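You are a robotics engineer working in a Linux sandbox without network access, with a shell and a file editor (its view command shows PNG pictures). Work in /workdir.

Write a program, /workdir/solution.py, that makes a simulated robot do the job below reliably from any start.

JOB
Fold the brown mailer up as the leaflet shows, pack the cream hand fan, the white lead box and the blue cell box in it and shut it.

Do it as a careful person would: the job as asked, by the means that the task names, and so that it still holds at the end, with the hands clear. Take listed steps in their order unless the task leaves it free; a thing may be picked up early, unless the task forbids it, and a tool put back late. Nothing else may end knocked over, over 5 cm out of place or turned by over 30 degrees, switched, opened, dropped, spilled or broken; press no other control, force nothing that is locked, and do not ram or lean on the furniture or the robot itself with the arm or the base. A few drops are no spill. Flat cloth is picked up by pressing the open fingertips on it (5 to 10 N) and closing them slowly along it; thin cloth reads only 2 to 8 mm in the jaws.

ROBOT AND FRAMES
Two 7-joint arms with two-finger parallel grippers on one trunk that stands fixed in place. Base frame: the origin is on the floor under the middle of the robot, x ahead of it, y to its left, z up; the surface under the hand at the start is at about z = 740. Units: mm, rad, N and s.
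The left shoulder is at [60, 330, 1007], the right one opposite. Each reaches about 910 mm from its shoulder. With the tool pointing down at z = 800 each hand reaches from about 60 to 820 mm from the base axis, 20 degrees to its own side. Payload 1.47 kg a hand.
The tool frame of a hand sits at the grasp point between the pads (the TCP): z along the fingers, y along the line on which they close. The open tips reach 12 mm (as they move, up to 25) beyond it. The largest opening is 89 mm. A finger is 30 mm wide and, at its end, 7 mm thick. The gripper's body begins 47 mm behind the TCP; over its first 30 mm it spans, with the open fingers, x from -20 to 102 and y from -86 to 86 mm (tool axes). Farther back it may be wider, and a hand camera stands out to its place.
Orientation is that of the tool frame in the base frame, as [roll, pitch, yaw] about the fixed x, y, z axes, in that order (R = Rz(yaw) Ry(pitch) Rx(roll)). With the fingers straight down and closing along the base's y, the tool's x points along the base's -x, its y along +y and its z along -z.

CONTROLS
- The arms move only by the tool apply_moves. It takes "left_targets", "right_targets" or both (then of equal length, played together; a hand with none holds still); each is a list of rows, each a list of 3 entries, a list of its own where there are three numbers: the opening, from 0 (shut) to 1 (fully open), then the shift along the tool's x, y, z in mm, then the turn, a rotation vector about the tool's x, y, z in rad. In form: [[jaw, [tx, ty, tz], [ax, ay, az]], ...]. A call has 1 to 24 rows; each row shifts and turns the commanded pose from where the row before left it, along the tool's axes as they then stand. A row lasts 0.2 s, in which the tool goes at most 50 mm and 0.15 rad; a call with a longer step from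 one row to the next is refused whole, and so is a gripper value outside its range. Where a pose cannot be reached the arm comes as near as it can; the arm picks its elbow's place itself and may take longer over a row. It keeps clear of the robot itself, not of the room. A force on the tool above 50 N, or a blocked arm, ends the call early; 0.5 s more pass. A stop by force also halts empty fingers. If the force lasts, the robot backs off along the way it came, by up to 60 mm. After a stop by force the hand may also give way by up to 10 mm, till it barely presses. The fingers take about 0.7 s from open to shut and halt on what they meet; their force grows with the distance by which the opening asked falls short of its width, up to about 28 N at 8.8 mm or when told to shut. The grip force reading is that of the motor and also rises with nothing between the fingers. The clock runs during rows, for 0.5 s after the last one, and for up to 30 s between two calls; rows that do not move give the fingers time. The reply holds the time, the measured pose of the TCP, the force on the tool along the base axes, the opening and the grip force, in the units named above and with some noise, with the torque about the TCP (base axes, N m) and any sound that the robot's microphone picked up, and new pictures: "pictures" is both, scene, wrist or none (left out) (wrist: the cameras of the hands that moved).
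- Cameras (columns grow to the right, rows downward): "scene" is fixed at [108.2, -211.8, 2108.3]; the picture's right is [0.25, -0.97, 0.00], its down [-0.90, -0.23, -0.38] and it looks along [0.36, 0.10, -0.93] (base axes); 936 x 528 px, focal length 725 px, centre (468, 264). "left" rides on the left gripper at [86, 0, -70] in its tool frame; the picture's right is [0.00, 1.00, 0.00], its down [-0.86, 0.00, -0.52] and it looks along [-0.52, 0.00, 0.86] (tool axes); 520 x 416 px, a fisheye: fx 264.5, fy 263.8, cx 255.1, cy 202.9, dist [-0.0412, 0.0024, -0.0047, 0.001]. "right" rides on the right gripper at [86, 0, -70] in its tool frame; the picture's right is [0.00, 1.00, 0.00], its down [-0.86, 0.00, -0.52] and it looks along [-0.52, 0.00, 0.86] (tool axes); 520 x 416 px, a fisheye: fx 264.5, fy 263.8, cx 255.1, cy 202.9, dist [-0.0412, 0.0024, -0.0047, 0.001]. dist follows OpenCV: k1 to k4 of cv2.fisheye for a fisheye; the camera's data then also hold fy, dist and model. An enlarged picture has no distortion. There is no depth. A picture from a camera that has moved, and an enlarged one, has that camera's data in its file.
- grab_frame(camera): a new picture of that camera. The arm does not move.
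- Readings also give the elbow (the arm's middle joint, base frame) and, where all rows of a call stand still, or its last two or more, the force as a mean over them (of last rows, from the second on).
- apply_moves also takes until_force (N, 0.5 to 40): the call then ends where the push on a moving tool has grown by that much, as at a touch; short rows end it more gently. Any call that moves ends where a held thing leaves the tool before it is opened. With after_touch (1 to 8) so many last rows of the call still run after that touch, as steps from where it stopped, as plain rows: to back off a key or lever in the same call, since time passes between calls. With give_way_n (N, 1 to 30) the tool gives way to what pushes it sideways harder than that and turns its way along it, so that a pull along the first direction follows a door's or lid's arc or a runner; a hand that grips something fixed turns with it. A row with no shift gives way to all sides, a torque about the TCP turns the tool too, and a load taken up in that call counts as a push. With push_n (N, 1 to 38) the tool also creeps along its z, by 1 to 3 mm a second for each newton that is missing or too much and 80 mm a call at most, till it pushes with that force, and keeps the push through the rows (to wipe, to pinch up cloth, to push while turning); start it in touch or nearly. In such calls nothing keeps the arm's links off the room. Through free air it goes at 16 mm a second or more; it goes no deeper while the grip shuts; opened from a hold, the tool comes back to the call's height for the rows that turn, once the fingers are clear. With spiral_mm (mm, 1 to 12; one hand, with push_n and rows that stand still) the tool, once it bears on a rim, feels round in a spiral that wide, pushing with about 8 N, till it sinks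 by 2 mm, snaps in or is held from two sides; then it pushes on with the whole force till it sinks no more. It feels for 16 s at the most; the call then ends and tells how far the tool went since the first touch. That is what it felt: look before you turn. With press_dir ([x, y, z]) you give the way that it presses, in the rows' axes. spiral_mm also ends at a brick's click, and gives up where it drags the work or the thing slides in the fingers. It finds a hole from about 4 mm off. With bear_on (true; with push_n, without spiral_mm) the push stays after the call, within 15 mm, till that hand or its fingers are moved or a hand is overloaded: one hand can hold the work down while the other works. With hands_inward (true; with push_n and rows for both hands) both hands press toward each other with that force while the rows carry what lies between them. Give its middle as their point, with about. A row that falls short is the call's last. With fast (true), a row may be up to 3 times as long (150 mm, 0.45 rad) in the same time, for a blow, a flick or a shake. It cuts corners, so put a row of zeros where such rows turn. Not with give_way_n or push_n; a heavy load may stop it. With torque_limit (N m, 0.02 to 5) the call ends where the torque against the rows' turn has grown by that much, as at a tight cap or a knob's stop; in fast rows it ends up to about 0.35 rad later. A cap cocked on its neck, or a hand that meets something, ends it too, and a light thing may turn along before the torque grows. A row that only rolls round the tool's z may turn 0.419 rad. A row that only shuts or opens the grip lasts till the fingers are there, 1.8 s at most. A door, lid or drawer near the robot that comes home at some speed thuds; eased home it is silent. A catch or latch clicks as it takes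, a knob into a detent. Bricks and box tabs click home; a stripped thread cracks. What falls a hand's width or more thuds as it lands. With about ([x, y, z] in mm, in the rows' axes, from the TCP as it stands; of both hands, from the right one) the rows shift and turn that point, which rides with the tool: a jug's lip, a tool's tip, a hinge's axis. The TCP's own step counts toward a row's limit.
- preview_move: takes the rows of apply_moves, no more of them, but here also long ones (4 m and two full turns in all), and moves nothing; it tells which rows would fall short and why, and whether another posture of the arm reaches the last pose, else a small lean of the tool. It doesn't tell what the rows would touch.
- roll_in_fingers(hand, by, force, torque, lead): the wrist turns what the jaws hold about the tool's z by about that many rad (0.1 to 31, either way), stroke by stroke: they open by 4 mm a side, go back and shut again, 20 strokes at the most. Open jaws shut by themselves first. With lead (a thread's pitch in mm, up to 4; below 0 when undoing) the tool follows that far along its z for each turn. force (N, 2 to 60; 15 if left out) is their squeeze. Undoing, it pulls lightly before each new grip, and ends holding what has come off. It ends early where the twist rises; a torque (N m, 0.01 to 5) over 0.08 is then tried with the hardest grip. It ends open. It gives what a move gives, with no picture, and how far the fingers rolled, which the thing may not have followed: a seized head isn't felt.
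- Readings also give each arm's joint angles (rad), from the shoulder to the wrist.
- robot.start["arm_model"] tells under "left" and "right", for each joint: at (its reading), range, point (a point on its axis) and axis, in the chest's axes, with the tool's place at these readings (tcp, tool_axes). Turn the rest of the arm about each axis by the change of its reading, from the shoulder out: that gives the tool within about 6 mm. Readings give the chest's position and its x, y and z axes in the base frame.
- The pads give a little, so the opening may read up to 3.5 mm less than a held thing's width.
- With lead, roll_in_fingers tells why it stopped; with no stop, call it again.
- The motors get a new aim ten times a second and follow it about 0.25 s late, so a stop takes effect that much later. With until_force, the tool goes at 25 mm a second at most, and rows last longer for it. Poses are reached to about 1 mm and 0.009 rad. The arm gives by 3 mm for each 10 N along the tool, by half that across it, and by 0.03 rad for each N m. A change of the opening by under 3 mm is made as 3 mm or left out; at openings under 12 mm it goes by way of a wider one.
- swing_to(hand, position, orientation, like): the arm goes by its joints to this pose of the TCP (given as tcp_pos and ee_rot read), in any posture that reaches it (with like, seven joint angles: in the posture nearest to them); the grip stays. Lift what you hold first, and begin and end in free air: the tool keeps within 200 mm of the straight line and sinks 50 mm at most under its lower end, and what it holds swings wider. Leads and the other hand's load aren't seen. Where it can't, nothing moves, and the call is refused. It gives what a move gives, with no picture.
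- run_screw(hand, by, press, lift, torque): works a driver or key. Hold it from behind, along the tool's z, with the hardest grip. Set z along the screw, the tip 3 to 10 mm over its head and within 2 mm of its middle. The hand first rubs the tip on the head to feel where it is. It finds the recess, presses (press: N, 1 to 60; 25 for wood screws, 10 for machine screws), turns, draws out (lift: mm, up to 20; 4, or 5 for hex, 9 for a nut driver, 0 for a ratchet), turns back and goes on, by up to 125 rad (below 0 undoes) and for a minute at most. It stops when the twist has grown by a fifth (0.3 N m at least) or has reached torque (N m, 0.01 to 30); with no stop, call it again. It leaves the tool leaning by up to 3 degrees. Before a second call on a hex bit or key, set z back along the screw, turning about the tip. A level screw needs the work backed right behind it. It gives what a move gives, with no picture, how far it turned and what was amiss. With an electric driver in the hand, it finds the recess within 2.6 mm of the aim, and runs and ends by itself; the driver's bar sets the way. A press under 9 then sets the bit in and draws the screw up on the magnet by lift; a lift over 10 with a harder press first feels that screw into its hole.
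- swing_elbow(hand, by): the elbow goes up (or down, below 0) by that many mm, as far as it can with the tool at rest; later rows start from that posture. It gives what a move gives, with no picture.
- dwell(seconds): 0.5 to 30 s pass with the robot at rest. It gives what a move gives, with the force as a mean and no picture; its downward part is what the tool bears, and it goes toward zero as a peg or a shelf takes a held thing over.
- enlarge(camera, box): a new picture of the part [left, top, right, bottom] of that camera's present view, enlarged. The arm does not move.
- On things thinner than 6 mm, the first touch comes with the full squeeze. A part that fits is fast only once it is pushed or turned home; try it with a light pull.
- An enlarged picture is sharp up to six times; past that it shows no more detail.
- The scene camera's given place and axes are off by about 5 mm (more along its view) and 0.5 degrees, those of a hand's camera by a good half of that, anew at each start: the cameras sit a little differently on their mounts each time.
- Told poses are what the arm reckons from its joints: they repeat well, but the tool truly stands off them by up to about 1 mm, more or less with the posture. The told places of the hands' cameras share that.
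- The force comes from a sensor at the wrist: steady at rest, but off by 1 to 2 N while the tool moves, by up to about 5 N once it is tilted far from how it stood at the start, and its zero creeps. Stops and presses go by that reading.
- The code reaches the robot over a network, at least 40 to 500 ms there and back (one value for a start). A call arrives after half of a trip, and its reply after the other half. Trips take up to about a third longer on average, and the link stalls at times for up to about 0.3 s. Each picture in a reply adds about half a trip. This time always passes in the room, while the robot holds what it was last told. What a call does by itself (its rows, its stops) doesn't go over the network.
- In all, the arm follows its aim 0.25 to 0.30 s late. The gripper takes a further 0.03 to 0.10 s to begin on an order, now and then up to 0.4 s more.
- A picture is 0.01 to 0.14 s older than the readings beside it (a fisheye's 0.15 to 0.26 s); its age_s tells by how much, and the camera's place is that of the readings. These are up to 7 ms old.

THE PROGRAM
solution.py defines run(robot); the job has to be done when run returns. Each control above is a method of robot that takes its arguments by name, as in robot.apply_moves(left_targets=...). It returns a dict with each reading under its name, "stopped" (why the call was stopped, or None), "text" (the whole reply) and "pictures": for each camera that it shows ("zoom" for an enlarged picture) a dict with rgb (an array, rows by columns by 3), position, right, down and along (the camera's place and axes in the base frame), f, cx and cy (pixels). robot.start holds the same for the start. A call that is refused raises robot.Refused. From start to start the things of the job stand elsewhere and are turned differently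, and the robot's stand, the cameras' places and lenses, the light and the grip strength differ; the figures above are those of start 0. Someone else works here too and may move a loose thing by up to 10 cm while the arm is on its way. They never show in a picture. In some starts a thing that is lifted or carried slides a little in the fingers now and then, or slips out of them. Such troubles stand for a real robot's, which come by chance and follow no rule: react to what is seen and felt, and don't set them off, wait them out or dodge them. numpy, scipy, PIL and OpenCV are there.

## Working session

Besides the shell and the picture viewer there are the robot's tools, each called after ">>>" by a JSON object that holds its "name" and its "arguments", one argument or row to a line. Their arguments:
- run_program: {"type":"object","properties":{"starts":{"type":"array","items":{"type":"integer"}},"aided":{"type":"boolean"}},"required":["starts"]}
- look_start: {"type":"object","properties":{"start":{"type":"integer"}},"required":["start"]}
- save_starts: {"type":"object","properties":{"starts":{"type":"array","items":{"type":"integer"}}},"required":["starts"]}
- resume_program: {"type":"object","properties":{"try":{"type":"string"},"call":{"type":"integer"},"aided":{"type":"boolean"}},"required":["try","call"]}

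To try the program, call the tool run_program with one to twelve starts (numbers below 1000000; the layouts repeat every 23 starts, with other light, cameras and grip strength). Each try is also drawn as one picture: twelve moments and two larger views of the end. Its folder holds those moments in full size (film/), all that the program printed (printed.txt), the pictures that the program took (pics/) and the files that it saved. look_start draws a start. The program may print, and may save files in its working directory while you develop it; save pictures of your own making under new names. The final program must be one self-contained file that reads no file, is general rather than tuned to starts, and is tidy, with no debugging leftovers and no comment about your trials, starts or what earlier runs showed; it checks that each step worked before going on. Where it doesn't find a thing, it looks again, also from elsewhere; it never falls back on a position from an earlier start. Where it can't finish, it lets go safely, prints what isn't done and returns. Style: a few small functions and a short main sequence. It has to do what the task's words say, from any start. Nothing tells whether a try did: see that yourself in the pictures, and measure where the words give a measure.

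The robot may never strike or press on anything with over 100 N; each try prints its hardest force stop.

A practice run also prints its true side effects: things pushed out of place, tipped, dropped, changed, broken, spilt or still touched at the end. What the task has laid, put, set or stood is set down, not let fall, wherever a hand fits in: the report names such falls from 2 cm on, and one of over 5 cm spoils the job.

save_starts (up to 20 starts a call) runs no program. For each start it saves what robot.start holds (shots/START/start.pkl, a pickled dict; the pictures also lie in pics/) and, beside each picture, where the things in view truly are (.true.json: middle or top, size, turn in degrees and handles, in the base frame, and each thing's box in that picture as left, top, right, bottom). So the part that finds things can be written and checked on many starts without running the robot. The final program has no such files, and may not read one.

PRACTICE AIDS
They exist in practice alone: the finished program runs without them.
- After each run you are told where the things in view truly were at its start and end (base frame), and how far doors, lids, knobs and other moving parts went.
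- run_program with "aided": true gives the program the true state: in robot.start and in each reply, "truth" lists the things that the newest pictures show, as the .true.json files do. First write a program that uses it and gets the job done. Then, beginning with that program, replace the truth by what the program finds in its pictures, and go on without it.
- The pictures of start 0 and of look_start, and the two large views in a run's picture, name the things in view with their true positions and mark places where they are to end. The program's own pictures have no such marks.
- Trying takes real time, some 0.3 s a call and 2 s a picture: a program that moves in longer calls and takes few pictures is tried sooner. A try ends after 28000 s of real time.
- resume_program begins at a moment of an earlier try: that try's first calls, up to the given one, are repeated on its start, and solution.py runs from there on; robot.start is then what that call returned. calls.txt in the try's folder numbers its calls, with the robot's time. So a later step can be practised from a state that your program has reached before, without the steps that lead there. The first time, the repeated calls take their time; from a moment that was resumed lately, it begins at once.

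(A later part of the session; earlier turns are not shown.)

>>> {"name": "run_program", "arguments": {
  "starts": [5],
  "aided": true
}}

```text
start 5: the program ran to its end; ended at 66 s after 38 calls; force stops 0; side effects: mailer is still touched; picture: runs/016_start5/film.png
truly, at the start (base frame, mm): brown mailer middle [514.0, 52.0, 741.0], turned -69.0 degrees; cream hand fan middle [646.0, 377.0, 761.0], turned -78.0 degrees; brown mailer inside top [518.0, 54.0, 743.0], turned -69.0 degrees; white lead box middle [451.0, -251.0, 750.0], turned 117.0 degrees; blue cell box middle [658.0, -346.0, 751.0], turned -169.0 degrees; brown mailer left wall top middle [445.0, 229.0, 741.0], turned to 0.0 degrees (shut 90.0, open 0.0); brown mailer left outer wall middle [458.0, 194.0, 741.0], turned to 0.0 degrees (shut 90.0, open 0.0); brown mailer left inner wall middle [432.0, 263.0, 741.0], turned to 0.0 degrees (shut 90.0, open 0.0); brown mailer left front ear middle [358.0, 152.0, 741.0], turned to -0.0 degrees (shut 90.0, open 0.0); brown mailer right front ear middle [467.0, -127.0, 741.0], turned to -0.0 degrees (shut 90.0, open 0.0); brown mailer left back ear middle [561.0, 232.0, 741.0], turned to 0.0 degrees (shut 90.0, open 0.0); brown mailer right wall top middle [583.0, -125.0, 741.0], turned to 0.0 degrees (shut 90.0, open 0.0); brown mailer right inner wall middle [596.0, -159.0, 741.0], turned to 0.0 degrees (shut 90.0, open 0.0); brown mailer right outer wall middle [569.0, -90.0, 741.0], turned to 0.0 degrees (shut 90.0, open 0.0); brown mailer front wall middle [411.0, 12.0, 741.0], turned to 0.0 degrees (shut 90.0, open 0.0); brown mailer back wall middle [617.0, 92.0, 741.0], turned to -0.0 degrees (shut 90.0, open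 0.0)
truly, at the end (base frame, mm): brown mailer middle [490.0, 55.0, 741.0], turned -70.0 degrees; cream hand fan middle [646.0, 377.0, 761.0], turned -78.0 degrees; brown mailer inside top [493.0, 56.0, 743.0], turned -70.0 degrees; white lead box middle [451.0, -251.0, 750.0], turned 117.0 degrees; blue cell box middle [658.0, -346.0, 751.0], turned -169.0 degrees; brown mailer right outer wall middle [542.0, -88.0, 742.0], turned to 0.1 degrees (shut 90.0, open 0.0); brown mailer back wall middle [593.0, 93.0, 741.0], turned to 0.0 degrees (shut 90.0, open 0.0); brown mailer front wall middle [386.0, 17.0, 742.0], turned to 0.1 degrees (shut 90.0, open 0.0); brown mailer left front ear middle [335.0, 158.0, 742.0], turned to -0.0 degrees (shut 90.0, open 0.0); brown mailer right wall top middle [555.0, -124.0, 742.0], turned to -0.0 degrees (shut 90.0, open 0.0); brown mailer right back ear middle [644.0, -48.0, 742.0], turned to 0.1 degrees (shut 90.0, open 0.0); brown mailer right front ear middle [439.0, -124.0, 742.0], turned to 0.0 degrees (shut 90.0, open 0.0); brown mailer right inner wall middle [568.0, -158.0, 742.0], turned to -0.0 degrees (shut 90.0, open 0.0); brown mailer left outer wall middle [437.0, 198.0, 741.0], turned to 0.0 degrees (shut 90.0, open 0.0); brown mailer lid middle [696.0, 130.0, 742.0], turned to -0.0 degrees (shut 90.0, open 0.0); brown mailer left back ear middle [541.0, 233.0, 742.0], turned to 0.0 degrees (shut 90.0, open 0.0)
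truly, parts that move: brown mailer left wall top turns from 90 (shut) to 0 (open) degrees: 0 at the start, 0 to 0 on the way, -0 at the end; brown mailer left outer wall turns from 90 (shut) to 0 (open) degrees: 0 at the start, 0 to 0 on the way, 0 at the end; brown mailer left inner wall turns from 90 (shut) to 0 (open) degrees: 0 at the start, 0 to 0 on the way, -0 at the end; brown mailer left front ear turns from 90 (shut) to 0 (open) degrees: -0 at the start, -0 to -0 on the way, -0 at the end; brown mailer right front ear turns from 90 (shut) to 0 (open) degrees: -0 at the start, -0 to -0 on the way, 0 at the end; brown mailer left back ear turns from 90 (shut) to 0 (open) degrees: 0 at the start, 0 to 0 on the way, 0 at the end; brown mailer right wall top turns from 90 (shut) to 0 (open) degrees: 0 at the start, 0 to 0 on the way, -0 at the end; brown mailer right inner wall turns from 90 (shut) to 0 (open) degrees: 0 at the start, 0 to 0 on the way, -0 at the end
.0, 741.0], -70.0, 0) bwall=0 fwall=0 lbear=0 lfear=-0 lowall=0 lid=-0 rbear=0 rfear=0 riwall=-0 rowall=0 rwtop=-0
OFF 21 left 61.2 0.252 ["left joints allow a turn about the tool's z of: [2.094, -4.538]"]
60 [ -74.6 -159.    70.5] [0.2 0.  0. ] M 10.0
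[22]  t=27.5 ([490.0, 54.0, 741.0], -70.0, 0) bwall=0 fwall=0 lbear=0 lfear=-0 lowall=0 lid=-0 rbear=0 rfear=0 riwall=-0 rowall=0 rwtop=-0
OFF 23 left 77.5 0.251 ["left joints allow a turn about the tool's z of: [2.443, -3.491]"]
0 [ -75.1 -193.4   33.1] [ 0.2 -0.2  0.4] M -19.3
[24]  t=30.2 ([490.0, 54.0, 741.0], -70.0, 0) bwall=0 fwall=0 lbear=0 lfear=-0 lowall=0 lid=-0 rbear=0 rfear=0 riwall=-0 rowall=0 rwtop=-0
OFF 25 left 54.3 0.254 ["left joints allow a turn about the tool's z of: [1.745, -5.236]"]
90 [ -74.9 -132.8   71. ] [-0.1 -0.2  0.1] M 14.0
[26]  t=33.8 ([490.0, 54.0, 741.0], -70.0, 0) bwall=0 fwall=0 lfear=-0 lowall=0 lwtop=0 lid=-0 rbear=0 rfear=0 riwall=-0 rowall=0 rwtop=-0
OFF 27 left 77.0 0.251 ["left joints allow a turn about the tool's z of: [2.443, -3.491]"]
0 [ -74.8 -192.6   33.6] [ 0.2 -0.2  0.4] M -20.2
[28]  t=37.3 ([490.0, 55.0, 741.0], -70.0, 0) bwall=0 fwall=0 lbear=0 lfear=-0 lowall=0 lid=-0 rbear=0 rfear=0 riwall=-0 rowall=0 rwtop=-0
OFF 29 left 53.3 0.253 ["left joints allow a turn about the tool's z of: [0.524, -6.109]"]
120 [ -75.2 -110.    59.2] [-0.  -0.1  0. ] M 8.2
[30]  t=41.6 ([490.0, 55.0, 741.0], -70.0, 0) bwall=0 fwall=0 lfear=-0 liwall=-0 lowall=0 lwtop=-0 rbear=0 rfear=0 riwall=-0 rowall=0 rwtop=-0
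OFF 31 left 76.5 0.254 ["left joints allow a turn about the tool's z of: [2.443, -3.491]"]
0 [ -75.  -192.1   33.3] [ 0.3 -0.   0.4] M -25.0
[32]  t=45.9 ([490.0, 55.0, 741.0], -70.0, 0) bwall=0 fwall=0 lbear=0 lfear=-0 lowall=0 lid=-0 rbear=0 rfear=0 riwall=-0 rowall=0 rwtop=-0
OFF 33 left 54.5 0.251 ["left joints allow a turn about the tool's z of: [0.349, -6.283]"]
140 [-75.2 -98.9  45.7] [-0.1 -0.3  0.1] M 11.7
[34]  t=50.6 ([490.0, 55.0, 741.0], -70.0, 0) bwall=0 fwall=0 lfear=-0 liwall=-0 lowall=0 lwtop=-0 rbear=0 rfear=0 riwall=-0 rowall=0 rwtop=-0
OFF 35 left 77.0 0.253 ["left joints allow a turn about the tool's z of: [2.443, -3.491]"]
0 [ -75.4 -192.9   33. ] [ 0.2 -0.2  0.2] M 4.0
[36]  t=55.4 ([490.0, 55.0, 741.0], -70.0, 0) bwall=0 fwall=0 lbear=0 lfear=-0 lowall=0 lid=-0 rbear=0 rfear=0 riwall=-0 rowall=0 rwtop=-0
[38] later t=66.0 ([490.0, 55.0, 741.0], -70.0, 0) bwall=0 fwall=0 lbear=0 lfear=-0 lowall=0 lid=-0 rbear=0 rfear=0 riwall=-0 rowall=0 rwtop=-0
```

```bash
cd /workdir; d=$(ls -d runs/* | tail -1); head -22 $d/printed.txt | cut -c1-150
```

```text
swing right [0.63, 0.5, -0.15, 1.71, 0.52, 0.95, -0.18] 0.0 1.44 -> [0.642, 0.499, -0.164, 1.712, 0.527, 0.958, -0.176] dt 3.4 
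[ 1.1 -4.7 15.6]
dragged [1.3 6.  7.6] [ 26.7 -19.8   3.5]
[7]  t=11.3 ([490.0, 54.0, 741.0], -70.0, 0) bwall=0 fwall=0 lbear=0 lfear=-0 lowall=0 lid=-0 rbear=0 rfear=0 riwall=-0 rowall=0 rwtop=0
swing left [1.66, -0.07, -0.27, 2.62, -0.97, 1.04, -0.69] 0.0 0.54 -> [1.515, -0.075, -0.129, 2.621, -0.962, 1.028, -0.698] dt 3.4 
OFF 9 left 81.2 0.005 ["left hand out of reach, approached as far as the arm can: row 4 (row 4: the arm would meet the robot's body; short by 16.0 mm 
OFF 10 left 80.9 0.253 ["left hand out of reach, approached as far as the arm can: row 1 (row 1: the arm would meet the robot's body; short by 2.0 mm 
f0 [ 0.2 -0.1  0.2]
OFF 11 left 75.5 0.25 ["left joints allow a turn about the tool's z of: [2.443, -3.665]"]
10 [ -75.4 -191.    41.7] [ 0.2 -0.1  0.2] M -0.0
[12]  t=18.7 ([490.0, 54.0, 741.0], -70.0, 0) bwall=0 fwall=0 lbear=0 lfear=-0 lowall=0 lid=-0 rbear=0 rfear=0 riwall=-0 rowall=0 rwtop=0
OFF 13 left 72.5 0.251 ["left joints allow a turn about the tool's z of: [2.269, -3.665]"]
20 [ -75.3 -186.1   49.6] [ 0.2 -0.2  0.2] M 4.5
[14]  t=20.2 ([490.0, 54.0, 741.0], -70.0, 0) bwall=0 fwall=0 lbear=0 lfear=-0 lowall=0 lid=-0 rbear=0 rfear=0 riwall=-0 rowall=0 rwtop=0
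OFF 15 left 69.8 0.251 ["left joints allow a turn about the tool's z of: [2.269, -3.84]"]
30 [ -75.1 -181.1   56.4] [ 0.2 -0.1  0.1] M 10.5
[16]  t=21.8 ([490.0, 54.0, 741.0], -70.0, 0) bwall=0 fwall=0 lbear=0 lfear=-0 lowall=0 lid=-0 rbear=0 rfear=0 riwall=-0 rowall=0 rwtop=-0
OFF 17 left 77.2 0.255 ["left joints allow a turn about the tool's z of: [2.443, -3.491]"]
0 [ -75.4 -193.    33.2] [ 0.1 -0.   0.2] M -1.1
[18]  t=23.7 ([490.0, 54.0, 741.0], -70.0, 0) bwall=0 fwall=0 lbear=0 lfear=-0 lowall=0 lid=-0 rbear=0 rfear=0 riwall=-0 rowall=0 rwtop=-0
OFF 19 left 65.2 0.252 ["left joints allow a turn about the tool's z of: [1.92, -4.189]"]
45 [ -75.  -170.7   64.9] [ 0.1 -0.1  0.2] M 3.8
```

```bash
cd /workdir; ls; ls dev; cat dev/lib0.py; cat dev/mk.sh
```

```text
__pycache__
dev
pics
runs
shots
solution.py
start0
blank.png
blankview.py
e1.py
e2.py
e3.py
e4.py
g1.png
g2.png
gripview.py
kin_test.py
leaf.png
lib0.py
mk.sh
orthos.png
orthos.py
scenes0.png
scenes1.png
scenes2.png
scenes3.png
scenes_rest.png
import numpy as np, cv2, pickle, time
from scipy.spatial.transform import Rotation as Rot
np.set_printoptions(precision=1, suppress=True, linewidth=200)

def unit(v):
    v = np.asarray(v, float); return v / np.linalg.norm(v)
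def pose(p, R):
    T = np.eye(4); T[:3, :3] = R; T[:3, 3] = p; return T
def axes(z, x):
    z = unit(z); x = np.asarray(x, float); x = unit(x - z * (x @ z))
    return np.column_stack([x, np.cross(z, x), z])
def rot(axis, deg):
    return Rot.from_rotvec(unit(axis) * np.radians(deg)).as_matrix()
def inv(T): return np.linalg.inv(T)
def between(A, B, s):
    rv = Rot.from_matrix(A[:3, :3].T @ B[:3, :3]).as_rotvec()
    return pose(A[:3, 3] + s * (B[:3, 3] - A[:3, 3]), A[:3, :3] @ Rot.from_rotvec(rv * s).as_matrix())
def gap(A, B):
    return np.linalg.norm(A[:3, 3] - B[:3, 3]), Rot.from_matrix(A[:3, :3].T @ B[:3, :3]).magnitude()
H = ('left', 'right')
class Rig:
    def __init__(s, robot):
        s.robot = robot; s.r = robot.start; s.truth = {}
        s.cmd = {h: s.at(h) for h in H}
        s.jaw = {h: min(1, s.r[h + '_finger_gap'] / 88.8) for h in H}
        s.n = 0
        s.note(s.r, 0)
    def note(s, r, k=1):
        s.n += k
        if 'left_tcp_pos' in r: s.r = r
        for x in r.get('truth', []) or []: s.truth[x['name']] = x
        s.last = r
        return r
    def at(s, h):
        return pose(s.r[h + '_tcp_pos'], Rot.from_euler('xyz', s.r[h + '_ee_rot']).as_matrix())
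    def force(s, h): return np.array(s.r[h + '_contact_force'])
    def move(s, left=None, right=None, step=45, turn=0.14, jaw={}, hold=0, quiet=False, **kw):
        paths = {h: (p if isinstance(p, list) else [p]) for h, p in zip(H, (left, right)) if p is not None}
        n = max(len(p) for p in paths.values())
        rows = {h: [] for h in paths}; cur = {h: s.cmd[h] for h in paths}; poses = {h: [] for h in paths}
        for h in jaw: s.jaw[h] = jaw[h]
        for i in range(n):
            goal = {h: p[min(i, len(p) - 1)] for h, p in paths.items()}
            k = max(1, max(int(np.ceil(max(gap(cur[h], goal[h])[0] / step, gap(cur[h], goal[h])[1] / turn) - 1e-6)) for h in paths))
            for h in paths:
                A = cur[h]
                for j in range(1, k + 1):
                    B = between(A, goal[h], j / k); D = inv(cur[h]) @ B
                    rows[h].append([float(s.jaw[h]), D[:3, 3].tolist(), Rot.from_matrix(D[:3, :3]).as_rotvec().tolist()])
                    cur[h] = B; poses[h].append(B)
        for h in paths:
            for _ in range(hold):
                rows[h].append([float(s.jaw[h]), [0, 0, 0], [0, 0, 0]]); poses[h].append(cur[h])
        N = len(rows[h]); pics = kw.pop('pictures', None)
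        for a in range(0, N, 24):
            args = {h + '_targets': rows[h][a:a + 24] for h in paths}
            if pics and a + 24 >= N: args['pictures'] = pics
            r = s.note(s.robot.apply_moves(**args, **kw))
            if r['stopped']:
                print('STOPPED', s.n, r['stopped'])
                for h in paths: s.cmd[h] = s.at(h)
                return r
            for h in paths: s.cmd[h] = poses[h][min(a + 23, N - 1)]
        for h in paths:
            d, an = gap(s.cmd[h], s.at(h))
            if 'push_n' in kw or 'give_way_n' in kw: s.cmd[h] = s.at(h)
            elif (d > 4 or an > 0.04) and not quiet and np.linalg.norm(s.force(h)) < 3: print('OFF', s.n, h, round(d, 1), round(an, 3), [l for l in r['text'].split('\n') if not l.startswith(('left_', 'right_', 'chest', 'time'))])
        return r
    def grip(s, h, j, n=1):
        return s.move(**{h: s.cmd[h]}, jaw={h: j}, hold=n - 1)
    def swing(s, h, T, **kw):
        r = s.note(s.robot.swing_to(hand=h, position=T[:3, 3].tolist(), orientation=Rot.from_matrix(T[:3, :3]).as_euler('xyz').tolist(), **kw))
        s.cmd[h] = s.at(h); return r
    def frame(s, cam='scene'):
        return s.note(s.robot.grab_frame(camera=cam))['pictures'][cam]
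    def zoom(s, p, half, cam='scene'):
        c = s.robot.start['pictures']['scene'] if 'scene' in s.robot.start['pictures'] else None
        if c is None:
            if not hasattr(s, 'sc'): s.sc = s.frame()
            c = s.sc
        d = np.asarray(p) - c['position']; z = d @ c['along']
        u = c['cx'] + c['f'] * (d @ c['right']) / z; v = c['cy'] + c['f'] * (d @ c['down']) / z
        r = half * c['f'] / z
        box = [max(0, u - r * 1.77), max(0, v - r), min(936, u + r * 1.77), min(528, v + r)]
        return s.note(s.robot.enlarge(camera='scene', box=[int(b) for b in box]))['pictures']['zoom']
    def box(s):
        m = s.truth['brown mailer']
        return pose([m['centre'][0], m['centre'][1], 740], rot([0, 0, 1], m['yaw']))
    def show(s, tag=''):
        t = {x['name']: x for x in s.last.get('truth', []) or []}
        m = t.get('brown mailer')
        print(f"[{s.n}] {tag} t={s.r['time']}", (m['centre'], m['yaw'], m['tilt']) if m else '',
              ' '.join(f"{''.join(w[0] for w in k.split()[2:-1])}{k.split()[-1]}={x['now']:.0f}" for k, x in sorted(t.items()) if 'now' in x))

PTS = np.array([[0,0,0],[0,0,0],[0,0,293],[52.5,0,293],[-25,0,635.5],[-25,0,635.5],[-101,0,732.5]], float)
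LO = np.array([-3.054,-2.024,-3.054,-0.052,-3.054,-1.658,-3.054]); HI = np.array([3.054,2.059,3.054,3.159,3.054,3.106,3.054])
def rodr(a, t):
    K = np.array([[0,-a[2],a[1]],[a[2],0,-a[0]],[-a[1],a[0],0]])
    return np.eye(3) + np.sin(t)*K + (1-np.cos(t))*K@K
def fk(h, q):
    sg = -1 if h == 'left' else 1
    R = np.eye(3); p = np.array([60, -330*sg, 1007.]); P = []; A = []
    for i in range(7):
        a = np.array([0,1,0.]) if i % 2 else np.array([0,0,sg*1.])
        c = R @ PTS[i] + p; P.append(c); A.append(R @ a)
        R = R @ rodr(a, q[i]); p = c - R @ PTS[i]
    return pose(R @ [-101,0,882.3] + p, R @ np.diag([-1,-1,1.])), np.array(P), np.array(A)
def ik(h, T, q, pref=None, it=60):
    q = np.array(q, float)
    for _ in range(it):
        M, P, A = fk(h, q)
        e = np.r_[(T[:3,3]-M[:3,3])/300, Rot.from_matrix(T[:3,:3] @ M[:3,:3].T).as_rotvec()]
        J = np.vstack([np.cross(A, M[:3,3]-P).T/300, A.T])
        Ji = J.T @ np.linalg.inv(J @ J.T + 1e-3*np.eye(6))
        dq = Ji @ e
        if pref is not None:
            w = np.array([0,0.3,1,0,0.5,0,0]); dq += (np.eye(7) - Ji @ J) @ (0.3*w*(pref-q))
        q += dq * min(1, 0.4/max(1e-9, np.abs(dq).max()))
        if np.abs(dq).max() < 2e-4: break
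    return q, np.linalg.norm(e)
def posture(h, T, j3=-0.3):
    sg = -1 if h == 'left' else 1
    d = T[:3,3] - [60, -330*sg, 0]
    q = np.array([sg*np.arctan2(d[1], d[0]), 0.2, 0, 2.1, 0, 0.8, 0])
    best = None
    for j7 in (0, -2, 2):
        q[6] = j7
        r, e = ik(h, T, q, np.array([0,0.2,j3,0,0,0,0]), 150)
        r[[0,2,4,6]] = (r[[0,2,4,6]] + np.pi) % (2*np.pi) - np.pi
        m = min((r-LO).min(), (HI-r).min())
        sc = (e < 0.01) * 10 + min(m, 0.3) - 0.05*abs(r[4])
        if best is None or sc > best[0]: best = (sc, r, e, m)
    return best[1:]
def go(g, h, T, j3=-0.3):
    q, e, m = posture(h, T, j3)
    t0 = g.r['time']
    r = g.swing(h, T, like=q.tolist())
    print('swing', h, np.round(q, 2).tolist(), round(e, 3), round(m, 2), '->', r[h + '_joint angles'], 'dt', round(r['time'] - t0, 1), r['stopped'] or '')
    if gap(g.at(h), T)[0] < 3: g.cmd[h] = T

def tipz(gapmm): return np.sqrt(55**2 - (gapmm/2 - 8.9)**2) - 29.8
class Ctx:
    def __init__(s, g, B): s.g, s.B = g, B
    def P(s, p, x=(1,0,0), zd=(0,0,-1), gap=0, side=0, off=(0,0,0)):
        """pose that puts the tip (side=0: middle; +-1: pad edge of the finger on tool +-y) at p"""
        R = axes(zd, x)
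        return s.B @ pose(np.array(p, float) - R @ (np.array([0, side*gap/2, tipz(gap)]) + off), R)
    def F(s, h): return s.B[:3,:3].T @ s.g.force(h)
    def loc(s, h, side=0):
        T = inv(s.B) @ s.g.at(h); gp = s.g.r[h + '_finger_gap']
        return T[:3,3] + T[:3,:3] @ [0, side*gp/2, tipz(gp)]

def shifted(T, d):
    T = T.copy(); T[:3,3] += d; return T
def press(g, h, want, n=3):
    """drive the force on the tool (base axes) to want"""
    for _ in range(n):
        e = g.force(h) - want
        if np.abs(e).max() < 1.5: break
        g.move(**{h: shifted(g.cmd[h], e * [0.4, 0.4, 0.33])}, step=5, quiet=True)

def bear(g, h, n, d=(0, 0, -1), hold=4):
    """keep pressing with n newtons along d (base axes)"""
    return g.move(**{h: g.cmd[h]}, push_n=n, bear_on=True, press_dir=(g.cmd[h][:3,:3].T @ unit(d)).tolist(), hold=hold)
#!/bin/bash
cat /workdir/dev/lib0.py "$@" > /workdir/solution.py
python3 -m py_compile /workdir/solution.py
```

```bash
cd /workdir; cat dev/e4.py; cat dev/e3.py; ls start0 start0/pics
```

```text
def run(robot):
    g = Rig(robot); B = g.box(); c = Ctx(g, B); P, F, loc = c.P, c.F, c.loc
    def Hh(z): return P((40, 15, z), (0, 1, 0), (-np.sin(0.35), 0, -np.cos(0.35)))
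    go(g, 'right', Hh(100))
    g.move(right=Hh(20), jaw=dict(right=0)); g.move(right=Hh(3), step=5); bear(g, 'right', 15)
    print(F('right'))
    g.move(right=shifted(g.cmd['right'], [-45, 0, 0]), step=8, push_n=15, bear_on=True, press_dir=(g.cmd['right'][:3,:3].T @ [0,0,-1]).tolist()); print('dragged', F('right'), loc('right'))
    bear(g, 'right', 25)
    g.frame(); g.show(); c.B = B = g.box()
    U = -75
    def R(a, r, lean):
        # the -x edge of the shut tips touches the wall, r from the crease
        a = np.radians(a); l = np.radians(lean)
        p = (U, -76.4 - r*np.cos(a) - 1.4*np.sin(a), 1.4 + r*np.sin(a) - 1.4*np.cos(a))
        return P(p, (0,-1,0), (0, np.sin(l), -np.cos(l)), off=(-14.5, 0, -1))
    go(g, 'left', shifted(R(0, 120, 45), [0, 0, 100]))
    g.move(left=[shifted(R(0, 120, 45), [0, 0, -20]), R(-20, 52, 45)], jaw=dict(left=0), step=25)
    def lean(a): return np.interp(a, [0, 20, 90, 120, 150], [60, 55, 8, -5, -20])
    def meas(tag):
        T = inv(B) @ g.at('left'); p = T[:3,3] + T[:3,:3] @ [-14.5, 0, 23.5]; f = F('left')
        print(tag, p, f, 'M', round(float(-((p[1] + 76.4) * -(f[2] - f0[2]) - (p[2] - 1.4) * -(f[1] - f0[1]))), 1))
    g.move(left=R(-15, 52, 60), hold=2); f0 = F('left'); print('f0', f0)
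    last = -15
    for a in (10, 20, 30, 0, 45, 60, 0, 90, 0, 120, 0, 140, 0):
        path = [R(x, 50, lean(x)) for x in np.linspace(last, a, int(abs(a - last)/8) + 2)[1:]]
        g.move(left=path, step=12, hold=2); meas(a); last = a if a else 0
        g.frame('left'); g.show()
        if 'fwall' not in str([k.replace('brown mailer front ', 'f') for k in [x['name'] for x in g.last['truth']]]): g.frame(); g.show()
    g.note(robot.dwell(seconds=10))
    g.frame(); g.show('later')
def run(robot):
    g = Rig(robot); B = g.box(); c = Ctx(g, B); P, F, loc = c.P, c.F, c.loc
    def Q(u, z, lean=4):
        a = np.radians(lean)
        return P((u, 0, z), (0,1,0), (-np.sin(a), 0, -np.cos(a)), 88.8, 1)
    def Hh(z): return P((0, 0, z), (0, 1, 0), (np.sin(0.45), 0, -np.cos(0.45)))
    go(g, 'left', Hh(100)); go(g, 'right', Q(270, 100))
    g.move(left=Hh(20), right=Q(270, 15), jaw=dict(left=0, right=1))
    g.move(left=Hh(3), right=Q(266, -0.5), step=4, hold=1); bear(g, 'left', 20); print('left press', loc('left'), F('left'), loc('right', 1), F('right'))
    z0 = -0.5
    L = 259.5 - 118.2 - 2.5
    def arc(a):
        r = np.radians(a); return Q(118.2 + L * np.cos(r), z0 + L * np.sin(r), 4 - 0.7 * a)
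    g.move(right=arc(0), step=3); print('pre', loc('right', 1), F('right'), F('left'))
    g.move(right=arc(2), step=3); print('pre', loc('right', 1), F('right'), F('left'))
    D = np.eye(4); last = 2
    for a1 in (10, 20, 30, 40, 50):
        g.move(right=[D @ arc(a) for a in np.arange(last + 2, a1 + 1, 2)], push_n=4, press_dir=[0, -1, 0]); print(a1, loc('right', 1), F('right'), F('left'))
        last = a1; D = g.cmd['right'] @ inv(arc(a1))
        g.frame('right'); g.show()
        if np.linalg.norm(F('right')) < 1.5: break
    g.move(right=shifted(g.cmd['right'], B[:3,:3] @ [40, 0, 40])); g.frame(); g.show('released')
start0:
pics

start0/pics:
000_left.json
000_left.png
000_right.json
000_right.png
000_scene.json
000_scene.png
```

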